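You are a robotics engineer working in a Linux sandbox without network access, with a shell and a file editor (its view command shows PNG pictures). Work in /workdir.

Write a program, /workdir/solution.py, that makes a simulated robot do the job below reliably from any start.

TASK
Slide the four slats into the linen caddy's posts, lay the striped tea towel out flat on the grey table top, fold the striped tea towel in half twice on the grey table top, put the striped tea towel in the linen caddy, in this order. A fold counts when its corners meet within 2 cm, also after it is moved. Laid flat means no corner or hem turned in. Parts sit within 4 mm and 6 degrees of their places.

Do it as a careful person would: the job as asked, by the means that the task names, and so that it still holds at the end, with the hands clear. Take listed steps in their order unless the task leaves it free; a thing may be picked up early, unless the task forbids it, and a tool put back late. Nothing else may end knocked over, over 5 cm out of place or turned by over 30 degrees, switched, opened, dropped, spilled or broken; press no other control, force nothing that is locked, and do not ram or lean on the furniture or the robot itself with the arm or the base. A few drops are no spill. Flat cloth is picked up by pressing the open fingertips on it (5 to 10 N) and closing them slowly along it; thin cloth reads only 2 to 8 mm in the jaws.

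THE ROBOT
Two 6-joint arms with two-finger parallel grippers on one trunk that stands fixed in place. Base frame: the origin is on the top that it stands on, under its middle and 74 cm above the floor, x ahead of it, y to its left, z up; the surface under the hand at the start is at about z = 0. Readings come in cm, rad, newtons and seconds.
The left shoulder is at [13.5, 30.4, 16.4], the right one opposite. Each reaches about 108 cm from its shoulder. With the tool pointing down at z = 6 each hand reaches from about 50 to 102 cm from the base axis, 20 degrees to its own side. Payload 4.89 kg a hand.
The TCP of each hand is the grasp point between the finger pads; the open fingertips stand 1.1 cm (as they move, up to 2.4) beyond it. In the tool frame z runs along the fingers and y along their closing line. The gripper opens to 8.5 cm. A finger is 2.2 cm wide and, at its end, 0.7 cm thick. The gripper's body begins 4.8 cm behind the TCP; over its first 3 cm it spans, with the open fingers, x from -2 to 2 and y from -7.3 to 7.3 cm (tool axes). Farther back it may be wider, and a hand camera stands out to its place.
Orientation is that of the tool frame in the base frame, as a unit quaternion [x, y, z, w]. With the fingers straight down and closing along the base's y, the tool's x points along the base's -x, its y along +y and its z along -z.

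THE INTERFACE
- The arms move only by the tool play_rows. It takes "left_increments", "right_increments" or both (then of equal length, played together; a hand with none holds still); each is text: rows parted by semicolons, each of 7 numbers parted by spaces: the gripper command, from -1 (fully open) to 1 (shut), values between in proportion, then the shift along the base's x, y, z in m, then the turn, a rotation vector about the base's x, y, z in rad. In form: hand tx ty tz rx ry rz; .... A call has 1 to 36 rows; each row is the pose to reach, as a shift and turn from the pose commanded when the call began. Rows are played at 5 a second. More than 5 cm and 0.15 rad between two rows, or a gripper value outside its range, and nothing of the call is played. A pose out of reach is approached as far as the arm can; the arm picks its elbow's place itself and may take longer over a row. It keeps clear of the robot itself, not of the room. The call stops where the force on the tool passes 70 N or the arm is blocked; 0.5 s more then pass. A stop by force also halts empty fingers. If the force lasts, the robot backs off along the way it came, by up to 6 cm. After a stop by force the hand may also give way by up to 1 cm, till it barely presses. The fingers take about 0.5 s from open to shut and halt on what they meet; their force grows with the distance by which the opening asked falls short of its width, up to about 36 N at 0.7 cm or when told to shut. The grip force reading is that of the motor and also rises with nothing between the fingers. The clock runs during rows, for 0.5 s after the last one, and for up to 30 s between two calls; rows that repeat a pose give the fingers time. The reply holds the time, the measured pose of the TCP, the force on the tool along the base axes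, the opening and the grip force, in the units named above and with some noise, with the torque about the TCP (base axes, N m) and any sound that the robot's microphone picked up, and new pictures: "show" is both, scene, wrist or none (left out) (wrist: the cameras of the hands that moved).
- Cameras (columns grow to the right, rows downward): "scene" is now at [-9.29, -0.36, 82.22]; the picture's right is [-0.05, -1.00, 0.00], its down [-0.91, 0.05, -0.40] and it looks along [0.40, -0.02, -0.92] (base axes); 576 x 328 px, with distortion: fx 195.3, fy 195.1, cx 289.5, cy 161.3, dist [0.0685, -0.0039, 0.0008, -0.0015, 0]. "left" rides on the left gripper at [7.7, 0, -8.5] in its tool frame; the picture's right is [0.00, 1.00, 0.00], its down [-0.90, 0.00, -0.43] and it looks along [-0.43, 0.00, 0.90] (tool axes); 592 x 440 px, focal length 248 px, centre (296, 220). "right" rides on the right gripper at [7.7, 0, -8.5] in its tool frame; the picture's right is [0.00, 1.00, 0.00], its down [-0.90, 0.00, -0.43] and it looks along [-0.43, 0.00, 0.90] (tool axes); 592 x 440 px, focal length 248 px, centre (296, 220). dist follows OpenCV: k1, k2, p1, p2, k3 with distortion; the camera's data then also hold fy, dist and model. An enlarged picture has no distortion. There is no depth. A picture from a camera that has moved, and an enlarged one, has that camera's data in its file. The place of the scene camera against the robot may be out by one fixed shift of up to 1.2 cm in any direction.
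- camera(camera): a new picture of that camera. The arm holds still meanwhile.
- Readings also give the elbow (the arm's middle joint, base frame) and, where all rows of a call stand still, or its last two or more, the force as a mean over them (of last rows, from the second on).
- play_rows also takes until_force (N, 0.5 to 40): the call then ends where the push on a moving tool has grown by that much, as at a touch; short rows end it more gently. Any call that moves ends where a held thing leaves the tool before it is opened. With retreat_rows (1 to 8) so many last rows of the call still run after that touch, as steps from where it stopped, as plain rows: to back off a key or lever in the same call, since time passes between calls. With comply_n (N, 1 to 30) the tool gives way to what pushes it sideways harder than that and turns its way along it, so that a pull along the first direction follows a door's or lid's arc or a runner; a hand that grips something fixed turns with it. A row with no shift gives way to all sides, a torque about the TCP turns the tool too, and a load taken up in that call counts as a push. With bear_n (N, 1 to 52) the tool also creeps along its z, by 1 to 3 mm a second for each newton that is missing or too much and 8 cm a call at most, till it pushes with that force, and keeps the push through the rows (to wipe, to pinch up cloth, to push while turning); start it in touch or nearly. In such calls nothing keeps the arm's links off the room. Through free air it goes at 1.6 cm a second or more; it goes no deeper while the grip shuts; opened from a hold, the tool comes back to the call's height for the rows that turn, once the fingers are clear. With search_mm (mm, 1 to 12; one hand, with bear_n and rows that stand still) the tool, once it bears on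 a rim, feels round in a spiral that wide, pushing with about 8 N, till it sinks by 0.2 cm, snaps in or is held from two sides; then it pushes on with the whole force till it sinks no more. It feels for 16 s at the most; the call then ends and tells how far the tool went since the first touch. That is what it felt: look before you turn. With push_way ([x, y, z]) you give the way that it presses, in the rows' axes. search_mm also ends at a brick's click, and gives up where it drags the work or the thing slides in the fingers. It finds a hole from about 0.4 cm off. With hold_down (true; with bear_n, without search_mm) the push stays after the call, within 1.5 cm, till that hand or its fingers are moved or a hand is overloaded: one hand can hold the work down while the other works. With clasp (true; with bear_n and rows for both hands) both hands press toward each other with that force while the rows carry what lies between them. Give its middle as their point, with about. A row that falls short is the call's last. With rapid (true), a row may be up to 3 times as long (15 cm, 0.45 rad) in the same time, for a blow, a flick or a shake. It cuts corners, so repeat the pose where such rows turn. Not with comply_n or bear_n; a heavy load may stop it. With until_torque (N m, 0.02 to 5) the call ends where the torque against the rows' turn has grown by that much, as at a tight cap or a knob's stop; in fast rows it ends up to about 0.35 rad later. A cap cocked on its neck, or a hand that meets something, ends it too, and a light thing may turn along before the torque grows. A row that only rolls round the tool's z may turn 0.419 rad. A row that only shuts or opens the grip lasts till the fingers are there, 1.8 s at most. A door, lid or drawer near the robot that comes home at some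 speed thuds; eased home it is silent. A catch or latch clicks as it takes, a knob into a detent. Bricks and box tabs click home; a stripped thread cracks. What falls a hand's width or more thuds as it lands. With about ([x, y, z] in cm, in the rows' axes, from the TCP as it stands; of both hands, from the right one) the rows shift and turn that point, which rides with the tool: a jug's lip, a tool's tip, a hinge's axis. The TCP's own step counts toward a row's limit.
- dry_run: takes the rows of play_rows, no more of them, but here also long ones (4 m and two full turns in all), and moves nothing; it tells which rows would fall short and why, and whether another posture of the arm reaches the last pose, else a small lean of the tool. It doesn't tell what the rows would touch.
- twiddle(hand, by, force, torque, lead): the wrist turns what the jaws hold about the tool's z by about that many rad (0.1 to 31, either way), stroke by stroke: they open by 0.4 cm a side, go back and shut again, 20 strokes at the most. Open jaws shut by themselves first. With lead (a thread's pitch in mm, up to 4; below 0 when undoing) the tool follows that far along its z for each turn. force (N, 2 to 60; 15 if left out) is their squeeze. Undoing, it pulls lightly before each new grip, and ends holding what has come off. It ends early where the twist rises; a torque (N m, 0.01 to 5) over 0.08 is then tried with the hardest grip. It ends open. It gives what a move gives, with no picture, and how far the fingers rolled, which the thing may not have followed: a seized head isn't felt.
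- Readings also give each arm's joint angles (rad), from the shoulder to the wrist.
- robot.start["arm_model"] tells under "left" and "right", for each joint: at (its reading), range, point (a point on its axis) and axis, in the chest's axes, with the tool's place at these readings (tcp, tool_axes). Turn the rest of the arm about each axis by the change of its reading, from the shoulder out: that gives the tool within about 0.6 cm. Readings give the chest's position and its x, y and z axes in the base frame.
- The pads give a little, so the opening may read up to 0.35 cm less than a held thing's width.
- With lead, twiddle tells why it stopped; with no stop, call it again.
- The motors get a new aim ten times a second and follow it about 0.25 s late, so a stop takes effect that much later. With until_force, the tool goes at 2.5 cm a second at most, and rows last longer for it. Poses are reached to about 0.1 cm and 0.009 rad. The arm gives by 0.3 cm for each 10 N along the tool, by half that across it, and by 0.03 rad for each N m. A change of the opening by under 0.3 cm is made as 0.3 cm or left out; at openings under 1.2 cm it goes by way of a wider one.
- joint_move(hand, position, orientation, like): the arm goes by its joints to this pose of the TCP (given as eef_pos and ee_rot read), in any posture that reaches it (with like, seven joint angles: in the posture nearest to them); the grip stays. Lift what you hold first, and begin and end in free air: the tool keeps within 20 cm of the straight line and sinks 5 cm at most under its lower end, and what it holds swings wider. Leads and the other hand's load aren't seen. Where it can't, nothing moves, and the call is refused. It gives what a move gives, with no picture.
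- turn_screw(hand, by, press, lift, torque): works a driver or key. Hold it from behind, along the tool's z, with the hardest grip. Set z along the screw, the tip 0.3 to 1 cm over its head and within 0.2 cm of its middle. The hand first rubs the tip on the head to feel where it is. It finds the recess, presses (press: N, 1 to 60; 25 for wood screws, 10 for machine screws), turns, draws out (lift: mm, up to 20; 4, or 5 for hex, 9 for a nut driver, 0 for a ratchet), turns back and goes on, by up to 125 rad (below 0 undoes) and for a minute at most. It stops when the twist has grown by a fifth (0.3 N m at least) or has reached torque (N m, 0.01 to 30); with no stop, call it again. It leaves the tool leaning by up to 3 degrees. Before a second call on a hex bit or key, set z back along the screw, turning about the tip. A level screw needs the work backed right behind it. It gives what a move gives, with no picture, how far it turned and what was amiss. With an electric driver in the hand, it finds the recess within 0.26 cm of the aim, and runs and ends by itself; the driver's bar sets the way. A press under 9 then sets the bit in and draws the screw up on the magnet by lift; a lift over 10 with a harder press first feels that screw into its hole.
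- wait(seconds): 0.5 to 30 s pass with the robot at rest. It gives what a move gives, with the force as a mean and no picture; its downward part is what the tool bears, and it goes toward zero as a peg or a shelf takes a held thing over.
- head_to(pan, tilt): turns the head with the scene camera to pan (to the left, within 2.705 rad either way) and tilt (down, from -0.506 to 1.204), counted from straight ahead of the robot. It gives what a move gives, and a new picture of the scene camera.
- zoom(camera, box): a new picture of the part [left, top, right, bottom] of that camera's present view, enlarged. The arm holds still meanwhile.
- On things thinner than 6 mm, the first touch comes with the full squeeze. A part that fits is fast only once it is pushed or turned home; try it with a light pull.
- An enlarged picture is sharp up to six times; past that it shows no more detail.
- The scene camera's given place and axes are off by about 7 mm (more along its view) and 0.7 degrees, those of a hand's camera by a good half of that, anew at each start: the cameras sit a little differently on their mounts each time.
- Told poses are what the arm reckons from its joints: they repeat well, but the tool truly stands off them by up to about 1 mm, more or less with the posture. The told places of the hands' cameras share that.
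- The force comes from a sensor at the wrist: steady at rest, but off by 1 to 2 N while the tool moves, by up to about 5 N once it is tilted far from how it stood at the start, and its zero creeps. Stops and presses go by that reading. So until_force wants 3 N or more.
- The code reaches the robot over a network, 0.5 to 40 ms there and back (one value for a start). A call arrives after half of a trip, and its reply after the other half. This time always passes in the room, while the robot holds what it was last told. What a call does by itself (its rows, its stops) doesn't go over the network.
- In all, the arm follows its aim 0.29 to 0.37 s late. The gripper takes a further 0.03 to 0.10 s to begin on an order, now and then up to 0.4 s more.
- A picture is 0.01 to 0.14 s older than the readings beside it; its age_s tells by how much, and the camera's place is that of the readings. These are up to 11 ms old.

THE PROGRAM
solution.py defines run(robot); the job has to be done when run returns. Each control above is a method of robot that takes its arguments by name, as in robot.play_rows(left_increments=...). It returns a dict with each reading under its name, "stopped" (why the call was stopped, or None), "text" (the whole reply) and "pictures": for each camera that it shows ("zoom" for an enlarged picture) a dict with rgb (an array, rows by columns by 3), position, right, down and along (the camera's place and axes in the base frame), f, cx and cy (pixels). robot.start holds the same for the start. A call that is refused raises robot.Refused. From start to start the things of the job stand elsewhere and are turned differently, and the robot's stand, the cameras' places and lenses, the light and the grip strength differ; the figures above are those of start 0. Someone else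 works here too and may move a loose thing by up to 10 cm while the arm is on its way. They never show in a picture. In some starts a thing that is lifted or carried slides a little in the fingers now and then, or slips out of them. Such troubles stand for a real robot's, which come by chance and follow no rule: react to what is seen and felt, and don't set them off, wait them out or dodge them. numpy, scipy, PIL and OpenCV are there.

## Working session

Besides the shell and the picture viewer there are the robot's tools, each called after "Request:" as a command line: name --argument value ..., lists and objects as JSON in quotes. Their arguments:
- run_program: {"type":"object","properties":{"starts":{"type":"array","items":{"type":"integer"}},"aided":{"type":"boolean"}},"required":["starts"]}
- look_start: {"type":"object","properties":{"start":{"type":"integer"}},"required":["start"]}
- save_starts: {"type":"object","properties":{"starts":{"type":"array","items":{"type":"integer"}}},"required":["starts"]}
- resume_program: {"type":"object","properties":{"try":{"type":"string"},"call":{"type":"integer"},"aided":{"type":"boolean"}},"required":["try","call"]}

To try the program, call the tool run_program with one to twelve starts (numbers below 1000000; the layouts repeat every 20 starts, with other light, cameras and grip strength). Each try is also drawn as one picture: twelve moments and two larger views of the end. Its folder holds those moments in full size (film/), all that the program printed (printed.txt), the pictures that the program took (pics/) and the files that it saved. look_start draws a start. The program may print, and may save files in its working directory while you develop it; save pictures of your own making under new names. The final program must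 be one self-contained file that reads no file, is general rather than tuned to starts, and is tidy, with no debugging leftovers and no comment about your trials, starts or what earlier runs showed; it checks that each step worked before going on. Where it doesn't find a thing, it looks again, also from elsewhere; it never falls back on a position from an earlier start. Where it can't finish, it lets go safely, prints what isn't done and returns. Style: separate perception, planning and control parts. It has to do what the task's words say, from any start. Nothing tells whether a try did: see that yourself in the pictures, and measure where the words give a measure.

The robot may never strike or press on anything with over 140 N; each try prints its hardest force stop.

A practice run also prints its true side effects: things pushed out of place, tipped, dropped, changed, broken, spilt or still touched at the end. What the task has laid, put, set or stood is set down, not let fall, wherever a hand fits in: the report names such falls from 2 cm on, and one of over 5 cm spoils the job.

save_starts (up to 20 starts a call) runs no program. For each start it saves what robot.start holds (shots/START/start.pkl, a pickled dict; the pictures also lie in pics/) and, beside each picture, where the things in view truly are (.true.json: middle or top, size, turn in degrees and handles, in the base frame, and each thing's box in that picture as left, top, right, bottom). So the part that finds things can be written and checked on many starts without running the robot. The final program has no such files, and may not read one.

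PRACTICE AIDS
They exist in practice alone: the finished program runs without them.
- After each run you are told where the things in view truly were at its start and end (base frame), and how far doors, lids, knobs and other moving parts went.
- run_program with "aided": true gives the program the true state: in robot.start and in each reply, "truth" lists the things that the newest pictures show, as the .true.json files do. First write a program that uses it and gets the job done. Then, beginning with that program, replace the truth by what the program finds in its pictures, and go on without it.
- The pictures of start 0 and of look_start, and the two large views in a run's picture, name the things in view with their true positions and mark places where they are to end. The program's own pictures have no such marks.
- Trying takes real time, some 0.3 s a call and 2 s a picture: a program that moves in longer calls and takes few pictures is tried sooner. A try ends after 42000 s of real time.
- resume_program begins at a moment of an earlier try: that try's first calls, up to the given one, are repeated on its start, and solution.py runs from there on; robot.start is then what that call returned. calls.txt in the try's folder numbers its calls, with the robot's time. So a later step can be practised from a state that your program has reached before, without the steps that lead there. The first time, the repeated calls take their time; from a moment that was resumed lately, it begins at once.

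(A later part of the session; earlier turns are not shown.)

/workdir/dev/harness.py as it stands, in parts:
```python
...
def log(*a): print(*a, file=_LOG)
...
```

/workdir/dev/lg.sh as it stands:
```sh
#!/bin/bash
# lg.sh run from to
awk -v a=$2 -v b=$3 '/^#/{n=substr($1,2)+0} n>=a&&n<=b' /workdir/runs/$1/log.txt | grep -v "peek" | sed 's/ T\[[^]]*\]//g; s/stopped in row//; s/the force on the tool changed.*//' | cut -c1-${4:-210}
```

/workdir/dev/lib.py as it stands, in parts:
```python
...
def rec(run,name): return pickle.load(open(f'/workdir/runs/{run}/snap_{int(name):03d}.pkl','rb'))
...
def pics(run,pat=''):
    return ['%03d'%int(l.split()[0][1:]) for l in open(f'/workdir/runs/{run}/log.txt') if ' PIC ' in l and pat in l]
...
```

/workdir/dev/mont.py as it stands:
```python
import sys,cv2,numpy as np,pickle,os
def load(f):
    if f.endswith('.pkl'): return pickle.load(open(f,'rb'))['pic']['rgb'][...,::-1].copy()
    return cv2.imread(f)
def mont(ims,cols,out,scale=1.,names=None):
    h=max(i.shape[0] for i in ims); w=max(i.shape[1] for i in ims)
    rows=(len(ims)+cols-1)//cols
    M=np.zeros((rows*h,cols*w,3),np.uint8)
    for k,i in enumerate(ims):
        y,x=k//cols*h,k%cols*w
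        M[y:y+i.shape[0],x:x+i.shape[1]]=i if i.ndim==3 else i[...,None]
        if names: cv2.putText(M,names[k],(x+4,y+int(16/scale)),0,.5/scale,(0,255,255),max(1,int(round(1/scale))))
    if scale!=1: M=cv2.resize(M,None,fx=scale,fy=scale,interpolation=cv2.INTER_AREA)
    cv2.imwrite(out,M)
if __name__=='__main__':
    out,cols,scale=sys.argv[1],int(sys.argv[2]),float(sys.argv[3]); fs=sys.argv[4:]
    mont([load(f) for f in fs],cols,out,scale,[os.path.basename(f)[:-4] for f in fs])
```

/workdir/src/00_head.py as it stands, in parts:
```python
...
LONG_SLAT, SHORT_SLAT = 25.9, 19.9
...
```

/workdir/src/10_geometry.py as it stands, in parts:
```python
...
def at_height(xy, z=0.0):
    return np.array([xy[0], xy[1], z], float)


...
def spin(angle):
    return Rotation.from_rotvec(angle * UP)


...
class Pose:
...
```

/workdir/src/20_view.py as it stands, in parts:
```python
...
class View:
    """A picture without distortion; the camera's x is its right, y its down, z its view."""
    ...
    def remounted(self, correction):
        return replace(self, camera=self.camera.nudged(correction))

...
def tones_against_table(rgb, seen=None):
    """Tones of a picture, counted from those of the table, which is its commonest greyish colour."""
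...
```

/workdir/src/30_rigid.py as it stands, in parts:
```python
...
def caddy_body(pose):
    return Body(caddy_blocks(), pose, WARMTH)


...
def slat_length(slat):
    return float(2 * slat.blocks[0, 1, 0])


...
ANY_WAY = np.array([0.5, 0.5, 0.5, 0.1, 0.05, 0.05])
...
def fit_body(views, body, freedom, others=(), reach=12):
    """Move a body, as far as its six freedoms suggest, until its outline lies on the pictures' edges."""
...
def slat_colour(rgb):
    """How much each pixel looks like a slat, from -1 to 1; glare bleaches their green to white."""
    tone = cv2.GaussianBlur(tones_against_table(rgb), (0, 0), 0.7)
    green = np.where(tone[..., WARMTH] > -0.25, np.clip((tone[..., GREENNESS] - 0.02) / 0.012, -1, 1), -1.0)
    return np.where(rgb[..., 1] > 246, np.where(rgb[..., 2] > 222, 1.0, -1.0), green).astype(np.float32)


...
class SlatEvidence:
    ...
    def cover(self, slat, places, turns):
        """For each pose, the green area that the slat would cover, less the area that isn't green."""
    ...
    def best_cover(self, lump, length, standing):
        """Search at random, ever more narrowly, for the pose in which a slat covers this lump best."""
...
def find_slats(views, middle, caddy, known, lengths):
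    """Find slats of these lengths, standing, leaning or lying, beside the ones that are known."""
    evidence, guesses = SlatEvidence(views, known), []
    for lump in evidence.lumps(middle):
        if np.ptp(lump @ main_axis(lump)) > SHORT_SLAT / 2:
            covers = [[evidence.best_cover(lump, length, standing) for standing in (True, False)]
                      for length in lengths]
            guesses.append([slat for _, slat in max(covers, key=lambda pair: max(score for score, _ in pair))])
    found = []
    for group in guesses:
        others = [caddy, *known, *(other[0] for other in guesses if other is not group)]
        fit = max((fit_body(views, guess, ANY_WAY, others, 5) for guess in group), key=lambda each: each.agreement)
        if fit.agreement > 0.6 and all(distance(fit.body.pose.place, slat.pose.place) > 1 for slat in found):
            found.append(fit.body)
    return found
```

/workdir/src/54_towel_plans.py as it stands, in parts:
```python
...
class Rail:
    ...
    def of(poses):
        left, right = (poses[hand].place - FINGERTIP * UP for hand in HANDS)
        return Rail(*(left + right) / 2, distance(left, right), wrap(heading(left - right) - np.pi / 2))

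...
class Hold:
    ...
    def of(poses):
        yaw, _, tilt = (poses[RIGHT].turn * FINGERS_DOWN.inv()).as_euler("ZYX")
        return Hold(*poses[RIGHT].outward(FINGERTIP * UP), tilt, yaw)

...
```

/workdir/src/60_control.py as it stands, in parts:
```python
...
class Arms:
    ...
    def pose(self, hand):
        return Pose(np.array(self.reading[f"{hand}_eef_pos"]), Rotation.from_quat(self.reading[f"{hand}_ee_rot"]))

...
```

```bash
cd /workdir; bash dev/lg.sh 056_start42 110 400 170 | grep -v "trim\|/shift\|rest" | sed 's/(\[\[.*//' | head -120
```

```text
#110 t=144.2 it_all/let_go/set_on_floor/release/move/complete | l [46.84, 7.55, 12.99] y-148.1 F[0.0, -0.1, -0.7] op2.18 
#111 t=149.3 eck_slats/measure/view_from/travel/move/complete | l [51.71, 12.59, 31.72] y0.0 F[-0.1, -0.3, -0.1] op2.18 | r [48.02, -42.0, 30.03] y0.0 F[0.3, -0.3, 0.1] o
#113 PIC left ll/take_stock/check_slats/measure/view_from/look 
#114 PIC left go/fit_all/take_stock/check_slats/look 
#115 t=152.8 ake_stock/inspect/view_from/travel/move/complete | l [60.51, -5.11, 29.69] y31.8 F[0.0, 0.2, -0.4] op2.18 | r [48.01, -42.01, 30.03] y0.0 F[0.1, 0.0, -0.1] o
#117 PIC left go/fit_all/take_stock/inspect/view_from/look 
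#118 t=155.9 ake_stock/inspect/view_from/travel/move/complete | l [50.97, 10.15, 29.72] y31.8 F[0.0, -0.2, 0.1] op2.18 | r [48.02, -41.98, 30.03] y0.0 F[0.2, -0.1, -0.3] 
#120 PIC left go/fit_all/take_stock/inspect/view_from/look 
#121 t=159.0 ake_stock/inspect/view_from/travel/move/complete | l [41.47, 25.48, 29.73] y31.8 F[0.2, 0.0, 0.1] op2.18 | r [48.02, -41.99, 30.03] y0.0 F[0.2, 0.0, 0.0] op2
#123 PIC left go/fit_all/take_stock/inspect/view_from/look 
#124 t=163.8 go/fit_all/advance/approach/travel/move/complete | l [48.35, 8.42, 16.8] y31.7 F[-0.2, 0.1, 0.0] op2.18 
#125 PIC left go/fit_all/advance/approach/look 
#126 t=165.2 go/fit_all/advance/pick/move/complete | l [48.31, 8.41, 9.26] y31.7 F[0.4, -0.5, 0.1] op2.18 
#127 t=167.7 go/fit_all/advance/pick/push | l [48.36, 8.45, 4.78] y31.7 F[0.0, -0.8, 0.2] op2.18 
#128 t=168.8 go/fit_all/advance/pick/grip | l [48.35, 8.46, 4.77] y32.2 F[0.0, -0.2, 0.2] op0.59 
#129 t=170.3 go/fit_all/advance/pick/carry/move/complete | l [48.32, 8.47, 12.15] y32.2 F[0.6, 0.2, -0.9] op0.59 
#130 t=172.8 go/fit_all/advance/slide_in/carry/move/complete | l [46.86, -0.4, 12.07] y0.5 F[0.7, -0.2, -0.9] op0.59 
#131 PIC left go/fit_all/advance/slide_in/look 
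#132 t=174.1 go/fit_all/advance/slide_in/carry/move/complete | l [46.92, -3.37, 12.08] y0.5 F[0.0, 0.1, -0.5] op0.59 
#133 t=175.8 go/fit_all/advance/slide_in/find_grooves/push | l [46.93, -3.4, 10.69] y0.5 F[0.2, 0.2, -0.3] op0.59 
#134 t=176.7 _all/advance/slide_in/find_grooves/move/complete | l [46.96, -3.44, 10.79] y0.5 F[-0.1, 0.0, -0.8] op0.59 
#138 t=181.8 go/fit_all/advance/slide_in/find_grooves/push | l [46.88, -3.39, 9.02] y0.5 F[0.5, -0.4, -0.8] op0.59 
#139 t=185.2 go/fit_all/advance/slide_in/push | l [46.91, -3.38, 4.78] y0.3 F[-0.4, 0.3, 1.3] op0.59 STOP  13 (left hand): 
#140 t=186.5 go/fit_all/advance/slide_in/release/grip | l [46.91, -3.38, 4.78] y0.3 F[0.1, -0.7, -0.2] op2.18 
#141 t=187.9 o/fit_all/advance/slide_in/release/move/complete | l [46.85, -3.37, 13.01] y0.3 F[0.3, 0.1, -0.3] op2.18 
#142 t=190.4 eck_slats/measure/view_from/travel/move/complete | l [51.69, 12.61, 31.73] y-0.1 F[0.1, -0.3, 0.0] op2.18 | r [48.02, -41.99, 30.03] y0.0 F[-0.1, 0.0, 0.0] o
#144 PIC left ll/take_stock/check_slats/measure/view_from/look 
#145 PIC left go/fit_all/take_stock/check_slats/look 
#146 t=194.0 go/fit_all/advance/approach/travel/move/complete | l [46.47, 27.57, 16.76] y-6.1 F[0.6, 0.1, 0.1] op2.18 
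#147 PIC left go/fit_all/advance/approach/look 
#148 t=195.4 go/fit_all/advance/pick/move/complete | l [46.44, 27.56, 9.19] y-6.1 F[0.0, 0.0, -0.2] op2.18 
#149 t=197.9 go/fit_all/advance/pick/push | l [46.51, 27.54, 4.77] y-6.1 F[0.1, 0.4, 0.3] op2.18 
#150 t=199.0 go/fit_all/advance/pick/grip | l [46.46, 27.55, 4.76] y-6.1 F[0.0, 0.2, 0.6] op0.59 
#151 t=200.4 go/fit_all/advance/pick/carry/move/complete | l [46.46, 27.57, 12.15] y-6.1 F[0.2, -0.1, -0.9] op0.59 
#152 t=204.9 go/fit_all/advance/slide_in/carry/move/complete | l [57.74, 7.66, 12.08] y-89.4 F[0.2, -0.2, -0.6] op0.59 
#153 PIC left go/fit_all/advance/slide_in/look 
#154 t=205.9 go/fit_all/advance/slide_in/carry/move/complete | l [60.72, 7.64, 12.11] y-89.4 F[0.5, -0.3, -1.0] op0.59 
#155 t=207.6 go/fit_all/advance/slide_in/find_grooves/push | l [60.77, 7.67, 10.64] y-89.4 F[0.4, -0.7, 0.2] op0.59 
#156 t=208.5 _all/advance/slide_in/find_grooves/move/complete | l [60.78, 7.67, 10.82] y-89.4 F[0.7, 0.1, -0.7] op0.59 
#160 t=213.7 go/fit_all/advance/slide_in/find_grooves/push | l [60.87, 7.66, 9.1] y-89.8 F[-0.8, 0.0, -0.6] op0.59 
#161 t=217.1 go/fit_all/advance/slide_in/push | l [60.87, 7.64, 4.74] y-89.8 F[-0.3, 0.1, 1.1] op0.59 STOP  13 (left hand): 
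#162 t=218.2 go/fit_all/advance/slide_in/release/grip | l [60.87, 7.63, 4.74] y-89.8 F[-0.1, -0.2, 0.6] op2.18 
#163 t=219.6 o/fit_all/advance/slide_in/release/move/complete | l [60.88, 7.65, 12.98] y-89.8 F[-0.2, 0.1, -0.1] op2.18 
#164 t=223.3 eck_slats/measure/view_from/travel/move/complete | l [51.77, 12.51, 31.72] y-0.2 F[0.4, 0.0, 0.0] op2.18 | r [48.02, -42.0, 30.03] y0.0 F[0.4, -0.1, 0.0] op2
#166 PIC left ll/take_stock/check_slats/measure/view_from/look 
#167 PIC left go/fit_all/take_stock/check_slats/look 
#168 t=227.5 go/fit_all/advance/approach/travel/move/complete | l [38.99, 31.98, 16.03] y-6.5 F[-0.2, -0.5, -0.4] op2.18 
#169 PIC left go/fit_all/advance/approach/look 
#170 t=229.7 go/fit_all/advance/pick/move/complete | l [55.19, 29.97, 8.51] y-6.5 F[0.5, 0.0, -0.3] op2.18 
#171 t=232.3 go/fit_all/advance/pick/push | l [55.2, 29.98, 4.07] y-6.5 F[-0.1, 0.0, -0.1] op2.18 
#172 t=233.4 go/fit_all/advance/pick/grip | l [55.2, 29.97, 4.07] y-6.5 F[-0.2, -0.1, 0.2] op1.68 
#173 t=234.9 go/fit_all/advance/pick/carry/move/complete | l [55.18, 29.96, 12.12] y-6.5 F[0.3, -0.4, -3.3] op1.68 
#174 t=239.4 go/fit_all/advance/slide_in/carry/move/complete | l [36.13, -0.48, 12.09] y-90.0 F[1.2, 0.7, -2.6] op1.72 
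#175 PIC left go/fit_all/advance/slide_in/look 
#176 t=243.5 /slide_in/measure/view_from/travel/move/complete | l [51.89, 7.59, 31.74] y-0.3 F[-0.4, 0.1, -0.5] op0.59 | r [48.02, -42.0, 30.03] y0.0 F[-0.1, 0.0, -0.2] o
#178 PIC left /fit_all/advance/slide_in/measure/view_from/look 
#179 t=248.0 _in/measure/search/overview/travel/move/complete | l [58.04, 29.94, 36.01] y-0.5 F[0.4, -0.4, -1.1] op0.59 | r [58.03, -12.04, 36.01] y0.0 F[-1.0, -0.2, -0.5
#180 PIC scene ll/advance/slide_in/measure/search/overview/look 
#181 t=251.5 /slide_in/measure/view_from/travel/move/complete | l [48.96, 2.95, 31.7] y-0.3 F[0.0, 0.2, -0.2] op0.59 | r [47.97, -42.02, 30.02] y0.0 F[-0.1, 0.2, -0.3] op
#183 PIC left /fit_all/advance/slide_in/measure/view_from/look 
#184 t=256.8 go/fit_all/advance/slide_in/carry/move/complete | l [32.51, -9.26, 12.2] y-71.6 F[0.6, -2.1, 3.1] op0.59 
#185 t=258.4 go/fit_all/advance/slide_in/find_grooves/push | l [32.6, -9.33, 10.83] y-71.4 F[0.4, -3.6, 2.8] op0.59 
#186 t=259.3 _all/advance/slide_in/find_grooves/move/complete | l [32.61, -9.31, 10.86] y-71.4 F[-0.6, -2.5, 1.0] op0.59 
#190 t=263.8 go/fit_all/advance/slide_in/find_grooves/push | l [32.48, -9.17, 10.04] y-71.4 F[0.4, 0.4, 1.5] op0.59 STOP  7 (left hand): 
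#192 t=265.6 _all/advance/slide_in/find_grooves/move/complete | l [32.57, -9.02, 10.66] y-71.3 F[0.1, -1.0, -0.8] op0.59 
#196 t=269.9 go/fit_all/advance/slide_in/find_grooves/push | l [32.58, -9.09, 10.04] y-71.4 F[0.1, -0.1, 0.4] op0.59 STOP  6 (left hand): 
#198 t=271.7 _all/advance/slide_in/find_grooves/move/complete | l [32.44, -9.14, 10.69] y-71.4 F[0.1, 0.0, -0.6] op0.59 
#202 t=276.0 go/fit_all/advance/slide_in/find_grooves/push | l [32.53, -9.14, 10.08] y-71.0 F[0.2, 0.7, 0.7] op0.59 STOP  6 (left hand): 
#204 t=277.8 _all/advance/slide_in/find_grooves/move/complete | l [32.51, -9.15, 10.63] y-71.4 F[0.2, 0.4, -0.9] op0.59 
#208 t=282.1 go/fit_all/advance/slide_in/find_grooves/push | l [32.5, -9.2, 10.09] y-72.0 F[-0.2, 0.0, 0.7] op0.59 STOP  6 (left hand): 
#210 t=283.9 _all/advance/slide_in/find_grooves/move/complete | l [32.56, -9.16, 10.7] y-71.6 F[0.1, -0.6, -0.8] op0.59 
#214 t=288.4 go/fit_all/advance/slide_in/find_grooves/push | l [32.53, -9.15, 10.09] y-70.8 F[0.7, 0.2, 0.5] op0.59 STOP  6 (left hand): 
#216 t=290.1 _all/advance/slide_in/find_grooves/move/complete | l [32.4, -8.95, 10.65] y-71.0 F[1.6, -1.5, -1.2] op0.59 
#220 t=294.5 go/fit_all/advance/slide_in/find_grooves/push | l [32.38, -8.91, 10.04] y-71.8 F[0.4, -0.3, 0.4] op0.59 STOP  6 (left hand): 
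#222 t=296.2 _all/advance/slide_in/find_grooves/move/complete | l [32.62, -9.42, 10.7] y-71.7 F[-0.5, 0.1, -1.0] op0.59 
#226 t=300.4 go/fit_all/advance/slide_in/find_grooves/push | l [32.67, -9.45, 10.26] y-71.2 F[0.9, -0.1, 0.2] op0.59 STOP  5 (left hand): 
#228 t=302.1 _all/advance/slide_in/find_grooves/move/complete | l [32.74, -9.18, 10.68] y-71.0 F[-0.4, 0.0, -1.3] op0.59 
#232 t=306.7 go/fit_all/advance/slide_in/find_grooves/push | l [32.72, -9.13, 9.94] y-71.4 F[-0.3, -0.1, -0.7] op0.59 STOP  6 (left hand): 
#234 t=308.5 _all/advance/slide_in/find_grooves/move/complete | l [32.39, -9.27, 10.76] y-72.0 F[0.4, -0.3, -0.5] op0.59 
#238 t=312.7 go/fit_all/advance/slide_in/find_grooves/push | l [32.42, -9.22, 10.15] y-71.2 F[0.5, -0.2, 0.8] op0.59 STOP  5 (left hand): 
#240 t=314.5 go/fit_all/let_go/travel/move/complete | r [47.98, -41.99, 30.02] y0.0 F[-0.4, 0.3, -0.2] op2.18 
#241 t=318.0 /fit_all/let_go/set_on_floor/carry/move/complete | l [43.2, 2.87, 12.08] y-128.8 F[-2.1, -0.2, -0.7] op0.62 
#242 t=320.1 go/fit_all/let_go/set_on_floor/push | l [43.16, 2.85, 9.88] y-128.7 F[-1.8, 0.8, -0.6] op0.62 STOP  8 (left hand): 
#243 t=321.2 go/fit_all/let_go/set_on_floor/release/grip | l [43.26, 2.81, 9.89] y-129.7 F[0.2, 0.0, -0.7] op2.18 
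#244 t=322.5 it_all/let_go/set_on_floor/release/move/complete | l [43.22, 2.84, 13.06] y-129.7 F[0.3, -0.1, -0.7] op2.18 
#245 t=327.2 eck_slats/measure/view_from/travel/move/complete | l [48.14, 7.87, 31.74] y0.5 F[-0.1, -0.2, -0.3] op2.18 | r [47.99, -41.99, 30.02] y0.0 F[-0.5, 0.3, -0.1] 
#247 PIC left ll/take_stock/check_slats/measure/view_from/look 
#248 t=331.7 ats/measure/search/overview/travel/move/complete | l [58.04, 29.99, 35.96] y0.3 F[0.1, -0.7, 0.3] op2.18 | r [57.99, -11.97, 35.98] y0.0 F[-0.9, 0.2, -0.4] o
#249 PIC scene e_stock/check_slats/measure/search/overview/look 
#250 t=335.1 ts/measure/search/view_from/travel/move/complete | l [49.5, 10.01, 36.72] y0.4 F[0.3, 0.1, 0.4] op2.18 | r [47.97, -42.01, 29.99] y0.0 F[-0.5, 0.0, 0.1] op2.
#252 PIC left _stock/check_slats/measure/search/view_from/look 
#253 t=339.1 ts/measure/search/view_from/travel/move/complete | l [49.52, 35.01, 36.72] y0.4 F[0.1, -0.9, 0.1] op2.18 | r [47.98, -42.01, 29.99] y0.0 F[-0.7, -0.1, -0.3] 
#255 PIC left _stock/check_slats/measure/search/view_from/look 
#256 t=343.5 eck_slats/measure/view_from/travel/move/complete | l [67.91, 8.98, 31.76] y0.4 F[0.1, 0.2, -0.1] op2.18 | r [47.97, -42.03, 29.99] y0.0 F[-0.5, -0.2, -0.3] o
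#258 PIC left ll/take_stock/check_slats/measure/view_from/look 
#259 PIC left go/fit_all/take_stock/check_slats/look 
#260 t=347.5 ake_stock/inspect/view_from/travel/move/complete | l [60.33, -4.56, 29.8] y51.4 F[0.4, 0.3, -0.7] op2.18 | r [47.97, -42.02, 29.99] y0.0 F[-0.5, -0.3, -0.1] 
#262 PIC left go/fit_all/take_stock/inspect/view_from/look 
#263 t=350.6 ake_stock/inspect/view_from/travel/move/complete | l [46.33, 6.73, 29.75] y51.7 F[0.4, -0.2, -0.4] op2.18 | r [47.97, -42.0, 29.99] y0.0 F[-0.7, -0.1, -0.1] 
#265 PIC left go/fit_all/take_stock/inspect/view_from/look 
#266 t=353.9 ake_stock/inspect/view_from/travel/move/complete | l [32.35, 17.96, 29.76] y51.6 F[-0.2, 0.1, -0.2] op2.18 | r [47.97, -42.01, 29.99] y0.0 F[-0.5, 0.0, -0.2]
#268 PIC left go/fit_all/take_stock/inspect/view_from/look 
#269 t=360.3 go/fit_all/advance/approach/travel/move/complete | l [63.4, 4.86, 17.52] y63.5 F[0.5, 0.0, -0.6] op2.18 
#270 PIC left go/fit_all/advance/approach/look 
#271 t=361.7 go/fit_all/advance/pick/move/complete | l [63.36, 5.17, 10.06] y64.5 F[-0.2, 0.0, -0.2] op2.18 
#272 t=364.4 go/fit_all/advance/pick/push | l [63.36, 5.12, 5.59] y64.5 F[0.0, 0.3, -0.2] op2.18 
#273 t=365.4 go/fit_all/advance/pick/grip | l [63.37, 5.12, 5.59] y64.5 F[0.2, 0.4, -0.3] op0.59 
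#274 t=366.9 go/fit_all/advance/pick/carry/move/complete | l [63.35, 5.1, 12.39] y64.5 F[0.5, -0.4, -1.0] op0.59 
#275 t=371.6 go/fit_all/advance/slide_in/carry/move/complete | l [66.64, 10.26, 12.16] y-26.3 F[0.3, -0.1, -0.7] op0.59 
#276 PIC left go/fit_all/advance/slide_in/look 
#277 t=373.1 go/fit_all/advance/slide_in/carry/move/complete | l [67.94, 13.0, 12.08] y-26.3 F[-0.1, -0.3, -0.3] op0.59 
#278 t=374.8 go/fit_all/advance/slide_in/find_grooves/push | l [68.0, 12.97, 10.67] y-26.3 F[0.1, -0.2, 0.0] op0.59 
#279 t=375.6 _all/advance/slide_in/find_grooves/move/complete | l [68.0, 12.97, 10.85] y-26.3 F[0.4, 0.0, -0.4] op0.59 
#283 t=380.7 go/fit_all/advance/slide_in/find_grooves/push | l [67.95, 12.86, 9.71] y-26.8 F[-1.0, 0.1, 1.8] op0.59 STOP  9 (left hand): 
#285 t=382.4 _all/advance/slide_in/find_grooves/move/complete | l [67.9, 12.97, 10.58] y-26.8 F[0.1, -0.1, -0.7] op0.59 
#289 t=387.4 go/fit_all/advance/slide_in/find_grooves/push | l [67.96, 12.99, 9.22] y-26.7 F[0.9, -0.4, 2.1] op0.59 
#290 t=388.9 go/fit_all/advance/slide_in/push | l [67.92, 13.01, 8.43] y-26.7 F[-0.8, 0.5, 1.8] op0.59 STOP  5 (left hand): 
#291 t=390.0 go/fit_all/advance/slide_in/release/grip | l [67.92, 13.01, 8.39] y-27.0 F[0.7, -0.3, 0.0] op2.18 
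#292 t=391.3 o/fit_all/advance/slide_in/release/move/complete | l [67.88, 13.03, 12.98] y-27.0 F[0.3, -1.0, -0.4] op2.18 
#293 t=393.6 eck_slats/measure/view_from/travel/move/complete | l [67.86, 8.15, 31.67] y-0.1 F[0.5, 0.3, -0.5] op2.18 | r [47.97, -42.02, 29.99] y0.0 F[-0.4, -0.3, 0.1] o
```

```bash
cd /workdir; cat > dev/t12.py <<'EOF'
from lib import *
r=rec('056_start42',41)
for t in r['truth']: print({k:v for k,v in t.items() if k not in('box',)})
EOF
cd dev; python3 t12.py | cut -c1-330; cd ..; python3 - <<'EOF'
import sys; sys.path.insert(0,'/workdir/dev')
from lib import *
ims=[rec('056_start42',n)['pic']['rgb'][...,::-1] for n in (35,38,41,169)]
cv2.imwrite('/workdir/v/a.png',np.vstack([np.hstack([cv2.resize(i,(560,420)) for i in ims[:2]]),np.hstack([cv2.resize(i,(560,420)) for i in ims[2:]])]))
EOF
```

```text
{'name': 'linen caddy', 'centre': [46.8, 7.6, 3.2], 'size': [23.5, 29.5, 6.4], 'yaw': 90.0, 'tilt': 0, 'foot_top_z': [0.0, 6.4]}
{'name': 'long green slat', 'centre': [46.1, 24.2, 3.3], 'size': [25.9, 0.6, 5.0], 'yaw': 174.0, 'tilt': 0, 'foot_top_z': [0.8, 5.8]}
{'name': 'short green slat', 'centre': [46.5, 27.6, 3.3], 'size': [19.9, 0.6, 5.0], 'yaw': 174.0, 'tilt': 0, 'foot_top_z': [0.8, 5.8]}
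{'name': 'short green slat', 'centre': [46.9, 30.9, 3.3], 'size': [19.9, 0.6, 5.0], 'yaw': 174.0, 'tilt': 0, 'foot_top_z': [0.8, 5.8]}
{'name': 'long green slat', 'centre': [47.2, 34.3, 3.3], 'size': [25.9, 0.6, 5.0], 'yaw': 174.0, 'tilt': 0, 'foot_top_z': [0.8, 5.8]}
{'name': 'striped tea towel', 'centre': [44.3, -27.4, 2.1], 'corners': [[35.5, -34.8, 1.7], [53.1, -34.0, 0.1], [48.0, -17.8, 1.2], [35.9, -20.3, 0.1]], 'top_z': 6.2, 'own_corners': [[32.4, -29.8, 0.1], [35.9, -20.3, 0.1], [41.0, -20.1, 0.1], [53.1, -34.0, 0.1]], 'lies_open': 0.21}
{'name': 'grey table top', 'top': [27.0, -11.0, 0.0], 'size': [118.9, 79.0], 'yaw': 90.0}
{'name': 'linen caddy', 'top': [46.8, 7.6, 0.8], 'size': [20.9, 26.9], 'yaw': 90.0}
{'name': 'slat rack', 'centre': [46.7, 29.3, 1.1], 'size': [12.5, 28.0, 2.2], 'yaw': 84.0, 'tilt': 0, 'foot_top_z': [0.0, 2.2]}
```

View /workdir/v/a.png

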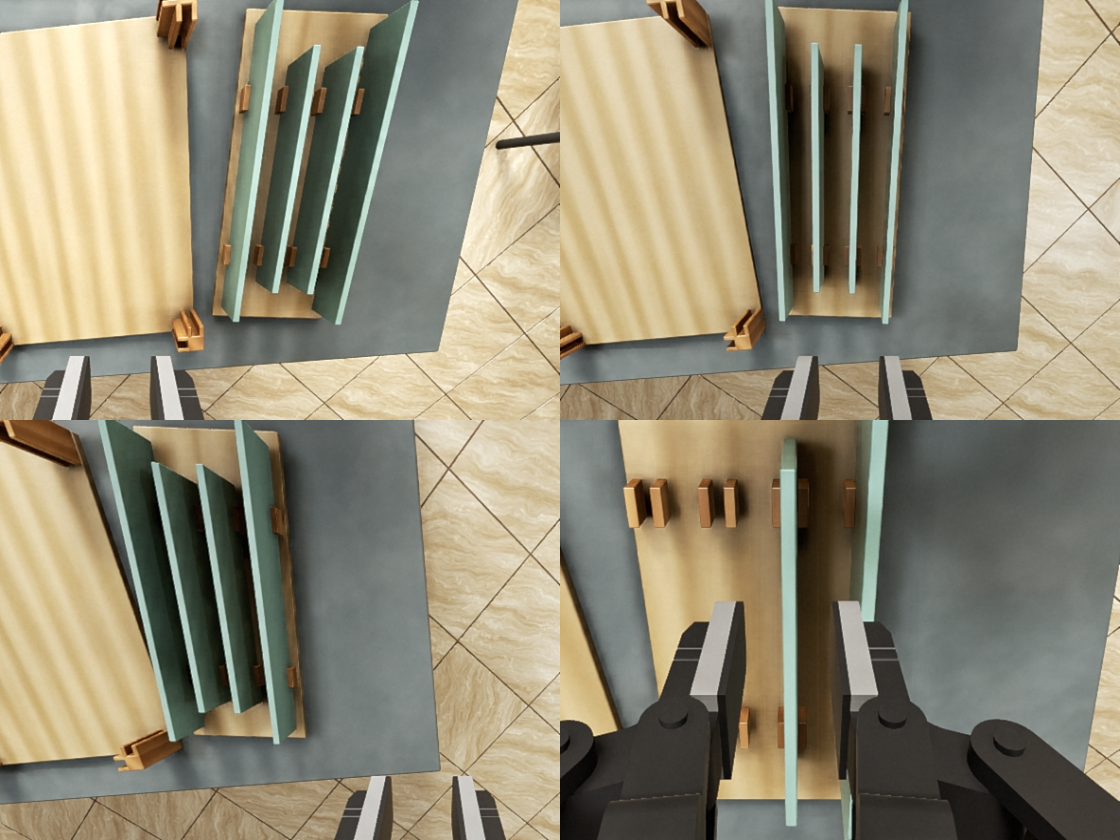

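```bash
cd /workdir; cat > dev/t12.py <<'EOF'
from lib import *
def corr(run,h='left'):
    for l in open(f'/workdir/runs/{run}/log.txt'):
        if l.startswith('CORR '+h): return np.array(l.split()[2:],float)
def true_slats(T): return [t for t in T if 'green slat' in t['name']]
def true_caddy(T):
    c=[t for t in T if t['name']=='linen caddy' and 'centre' in t][0]; return caddy_body(Pose(at_height(c['centre']),spin(np.radians(c['yaw']-90))))
if __name__=='__main__':
  for run in sys.argv[1:]:
    run=os.path.basename(run); P=pics(run,'inspect')
    if not P: continue
    R=[rec(run,n) for n in P[:3]]; c=corr(run)
    V=[View.of(r['pic']).remounted(c) for r in R]; T=R[1]['truth']
    mid=V[1].camera.place.copy(); mid[0]+=2; mid[2]=2
    t=time.time(); S=find_slats(V,mid,true_caddy(T),[],{LONG_SLAT,SHORT_SLAT})
    print(run,len(S),'%.1fs'%(time.time()-t),'mid',mid[:2]-np.mean([t['centre'] for t in true_slats(T)],0)[:2])
    for s in S:
        t=min(true_slats(T),key=lambda t:abs(t['centre'][1]-s.pose.place[1]))
        print('   ',slat_length(s),t['size'][0],s.pose.place-t['centre'],np.degrees(s.pose.turn.as_euler('ZYX')).round(1),t['yaw'], '%.2f'%fit_body(V,s,ANY_WAY/100,[true_caddy(T)]+[o for o in S if o is not s],5).agreement)
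EOF
cd dev; python3 t12.py ../runs/056_*
```

```text
056_start41 4 3.9s mid [ 0.899 -0.734]
    19.9 19.9 [-0.008  0.038  0.001] [-177.2    0.1   -0.2] -177.0 0.90
    19.9 25.9 [ 2.99   0.173 -0.017] [-177.2   -0.    -0.2] -177.0 0.83
    19.9 19.9 [-0.017 -0.082 -0.01 ] [-177.2    0.1    0.1] -177.0 0.96
    25.9 25.9 [ 0.028 -0.075 -0.054] [-177.3    0.2   -0.3] -177.0 0.98
056_start42 3 4.2s mid [2.971 1.747]
    19.9 25.9 [-2.876  0.316  0.041] [173.7   0.2   0. ] 174.0 0.78
    25.9 25.9 [0.107 0.02  0.045] [173.7   0.1   0.1] 174.0 0.96
    19.9 19.9 [-0.006 -0.011  0.043] [173.7   0.1  -0.5] 174.0 0.97
056_start43 4 3.4s mid [-0.074  0.485]
    19.9 19.9 [0.008 0.005 0.064] [-178.5    0.2   -0.9] -178.0 0.88
    25.9 25.9 [ 0.012 -0.04   0.044] [-178.4   -0.1    0. ] -178.0 0.91
    19.9 19.9 [-0.005 -0.041  0.081] [-178.4    0.1   -0.2] -178.0 0.74
    25.9 25.9 [-0.028 -0.05   0.043] [-178.4    0.2    0. ] -178.0 0.87
056_start44 2 4.2s mid [3.095 1.889]
    25.9 25.9 [-0.06  -0.035  0.073] [-173.5    0.1    0.1] -173.0 0.95
    19.9 19.9 [-0.041 -0.055  0.087] [-173.5    0.1   -0.5] -173.0 0.92
056_start45 4 4.0s mid [1.577 3.861]
    19.9 25.9 [-3.047  0.194  0.048] [176.1   0.1   0.1] 176.0 0.75
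    19.9 19.9 [-0.203 -0.016  0.096] [176.    0.1  -0.1] 176.0 0.78
    25.9 25.9 [-0.165  0.025  0.075] [176.    0.1  -1.4] 176.0 0.84
    19.9 19.9 [-0.177 -0.03   0.062] [176.    0.2   0.2] 176.0 0.90
056_start46 3 3.3s mid [0.383 0.895]
    19.9 19.9 [ 0.069 -0.066  0.046] [-176.4   -0.    -0.4] -176.0 0.92
    25.9 25.9 [ 0.051 -0.077  0.049] [-176.4   -0.1   -0.4] -176.0 0.94
    25.9 25.9 [ 0.097 -0.072  0.047] [-176.4    0.1    0.1] -176.0 0.94
056_start47 4 4.1s mid [0.521 1.931]
    19.9 19.9 [-0.161  0.041  0.139] [-178.2    0.1   -0.1] -178.0 0.84
    25.9 25.9 [-0.198  0.018  0.096] [-178.2    0.     0.2] -178.0 0.86
    19.9 25.9 [2.708 0.145 0.071] [-178.3    0.1   -0.1] -178.0 0.74
    19.9 19.9 [-0.25   0.048  0.104] [-178.3    0.1   -0.1] -178.0 0.88
056_start48 3 3.8s mid [0.683 1.033]
    25.9 25.9 [-0.009 -0.082  0.051] [-179.5    0.    -0.1] -179.0 0.97
    25.9 25.9 [ 0.018 -0.089  0.05 ] [-179.4   -0.     0.1] -179.0 0.95
    19.9 19.9 [-0.039 -0.063  0.076] [-179.5   -0.    -0.3] -179.0 0.88
056_start49 4 3.1s mid [0.69  1.093]
    19.9 19.9 [ 0.009 -0.013  0.037] [-179.4    0.1   -0. ] -179.0 0.97
    19.9 19.9 [0.096 0.011 0.038] [-179.4    0.    -0.6] -179.0 0.86
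    19.9 25.9 [-0.436 -0.023  0.02 ] [-179.4    0.1    0. ] -179.0 0.63
    25.9 25.9 [ 0.041 -0.014  0.031] [-179.4   -0.    -0.1] -179.0 0.94
056_start52 4 3.2s mid [-0.525  0.299]
    19.9 19.9 [-0.002  0.009  0.096] [176.8   0.1  -2.2] 177.0 0.75
    19.9 19.9 [-0.106 -0.067  0.117] [176.9  -0.   -0.2] 177.0 0.84
    25.9 25.9 [-0.087 -0.064  0.097] [176.9  -0.   -0.1] 177.0 0.94
    19.9 25.9 [ 0.931 -0.144  0.089] [176.8  -0.   -0. ] 177.0 0.61
056_start54 4 3.4s mid [3.233 3.266]
    19.9 19.9 [0.016 0.06  0.029] [175.6   0.1  -0. ] 176.0 0.93
    25.9 25.9 [-0.09  0.08  0.  ] [175.6   0.1   0.1] 176.0 0.96
    19.9 19.9 [-0.057  0.065  0.004] [175.6   0.1   0. ] 176.0 0.96
    25.9 25.9 [-0.111  0.054  0.032] [175.6   0.1  -0.1] 176.0 0.95
```

```bash
cd /workdir/dev; cat > t13.py <<'EOF'
from t12 import *
rows=[]
for run in sys.argv[1:]:
    P=pics(run,'inspect'); R=[rec(run,n) for n in P[:3]]
    row=[]
    for r in R[::2]:
        im=r['pic']['rgb']; g=slat_colour(im); tone=tones_against_table(im)
        row+= [cv2.resize(im[...,::-1],(300,225)), cv2.resize(cv2.cvtColor(u8(g,-1,1),cv2.COLOR_GRAY2BGR),(300,225))]
    rows.append(np.hstack(row))
cv2.imwrite('/workdir/v/a.png',np.vstack(rows))
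EOF
python3 t13.py 056_start41 056_start42 056_start49 056_start52
```

```text
(no output)
```

View /workdir/v/a.png

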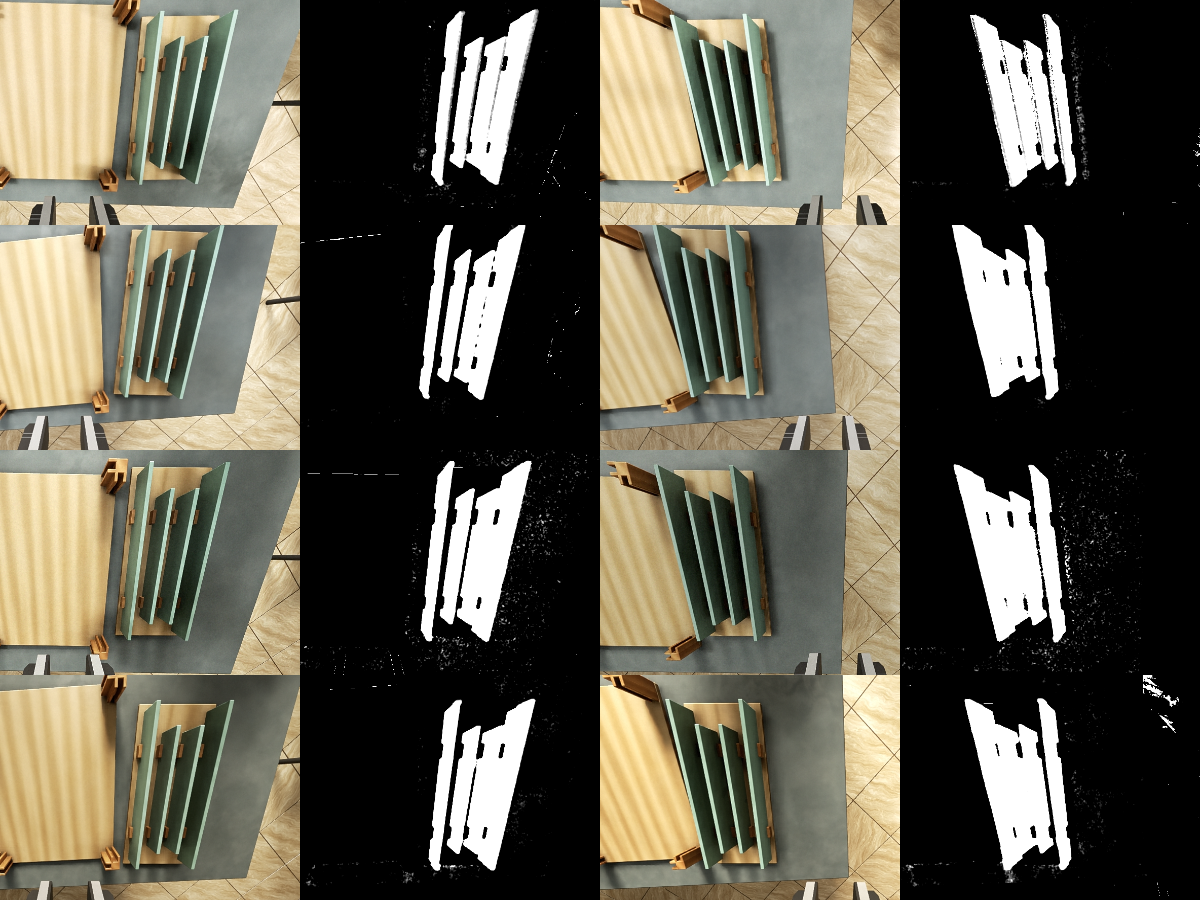

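```bash
cd /workdir; python3 - <<'EOF'
p='src/30_rigid.py'; s=open(p).read()
a=s.index("            covers = [[evidence.best_cover"); b=s.index("    found = []")
s=s[:a]+"""            covers = [[evidence.best_cover(lump, length, standing) for length in lengths] for standing in (True, False)]
            guesses.append([max(each, key=lambda cover: cover[0])[1] for each in covers])
"""+s[b:]
open(p,'w').write(s)
EOF
cd dev; python3 t12.py ../runs/056_*
```

```text
056_start41 3 4.2s mid [ 0.899 -0.734]
    25.9 25.9 [ 0.016  0.041 -0.027] [-177.3    0.1   -0.3] -177.0 0.90
    19.9 19.9 [-0.017 -0.082 -0.01 ] [-177.2    0.1    0.1] -177.0 0.96
    25.9 25.9 [ 0.028 -0.075 -0.054] [-177.3    0.2   -0.3] -177.0 0.98
056_start42 3 4.2s mid [2.971 1.747]
    25.9 25.9 [-0.018  0.     0.046] [173.7   0.1   0.1] 174.0 0.93
    25.9 25.9 [0.107 0.02  0.045] [173.7   0.1   0.1] 174.0 0.96
    19.9 19.9 [-0.006 -0.011  0.043] [173.7   0.1  -0.5] 174.0 0.97
056_start43 3 3.2s mid [-0.074  0.485]
    25.9 25.9 [-0.039 -0.032  0.074] [-178.5    0.    -0.4] -178.0 0.93
    19.9 19.9 [-0.005 -0.041  0.081] [-178.4    0.1   -0.2] -178.0 0.74
    25.9 25.9 [-0.028 -0.05   0.043] [-178.4    0.2    0. ] -178.0 0.87
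056_start44 3 4.5s mid [3.095 1.889]
    25.9 25.9 [-0.095 -0.058  0.072] [-173.5    0.1    0. ] -173.0 0.94
    25.9 25.9 [-0.06  -0.035  0.073] [-173.5    0.1    0.1] -173.0 0.95
    19.9 19.9 [-0.04  -0.054  0.087] [-173.5    0.1   -0.5] -173.0 0.92
056_start45 3 4.2s mid [1.577 3.861]
    25.9 25.9 [-0.148 -0.015  0.042] [176.    0.    0.2] 176.0 0.90
    25.9 25.9 [-0.18   0.028  0.082] [175.9   0.1  -1.4] 176.0 0.85
    19.9 19.9 [-0.168 -0.038  0.069] [176.    0.1   0.4] 176.0 0.82
056_start46 3 3.3s mid [0.383 0.895]
    19.9 19.9 [ 0.069 -0.066  0.046] [-176.4   -0.    -0.4] -176.0 0.92
    25.9 25.9 [ 0.051 -0.077  0.049] [-176.4   -0.1   -0.4] -176.0 0.94
    25.9 25.9 [ 0.097 -0.072  0.047] [-176.4    0.1    0.1] -176.0 0.94
056_start47 3 4.4s mid [0.521 1.931]
    25.9 25.9 [-0.201  0.013  0.082] [-178.3   -0.     0.4] -178.0 0.88
    25.9 25.9 [-0.205  0.035  0.053] [-178.2    0.1    0.3] -178.0 0.84
    19.9 19.9 [-0.255  0.049  0.106] [-178.3    0.    -0.1] -178.0 0.89
056_start48 3 4.1s mid [0.683 1.033]
    25.9 25.9 [-0.009 -0.082  0.051] [-179.5    0.    -0.1] -179.0 0.97
    25.9 25.9 [ 0.018 -0.089  0.05 ] [-179.4   -0.     0.1] -179.0 0.95
    19.9 19.9 [-0.039 -0.063  0.076] [-179.5   -0.    -0.3] -179.0 0.88
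056_start49 3 3.4s mid [0.69  1.093]
    19.9 19.9 [ 0.003 -0.001  0.017] [-179.4    0.1   -0.4] -179.0 0.97
    25.9 25.9 [ 0.045 -0.007  0.047] [-179.3   -0.    -0.4] -179.0 0.95
    25.9 25.9 [ 0.042 -0.028  0.017] [-179.4    0.     0.2] -179.0 0.95
056_start52 3 3.3s mid [-0.525  0.299]
    25.9 25.9 [-0.036 -0.068  0.084] [176.8  -0.   -0.6] 177.0 0.85
    19.9 19.9 [-0.106 -0.067  0.117] [176.9  -0.   -0.2] 177.0 0.84
    25.9 25.9 [-0.087 -0.064  0.097] [176.9  -0.   -0.1] 177.0 0.94
056_start54 3 4.2s mid [3.233 3.266]
    25.9 25.9 [-0.115  0.062  0.037] [175.6   0.   -0.2] 176.0 0.94
    25.9 25.9 [-0.09  0.08  0.  ] [175.6   0.1   0.1] 176.0 0.96
    19.9 19.9 [-0.057  0.06   0.009] [175.6   0.1   0.1] 176.0 0.91
```

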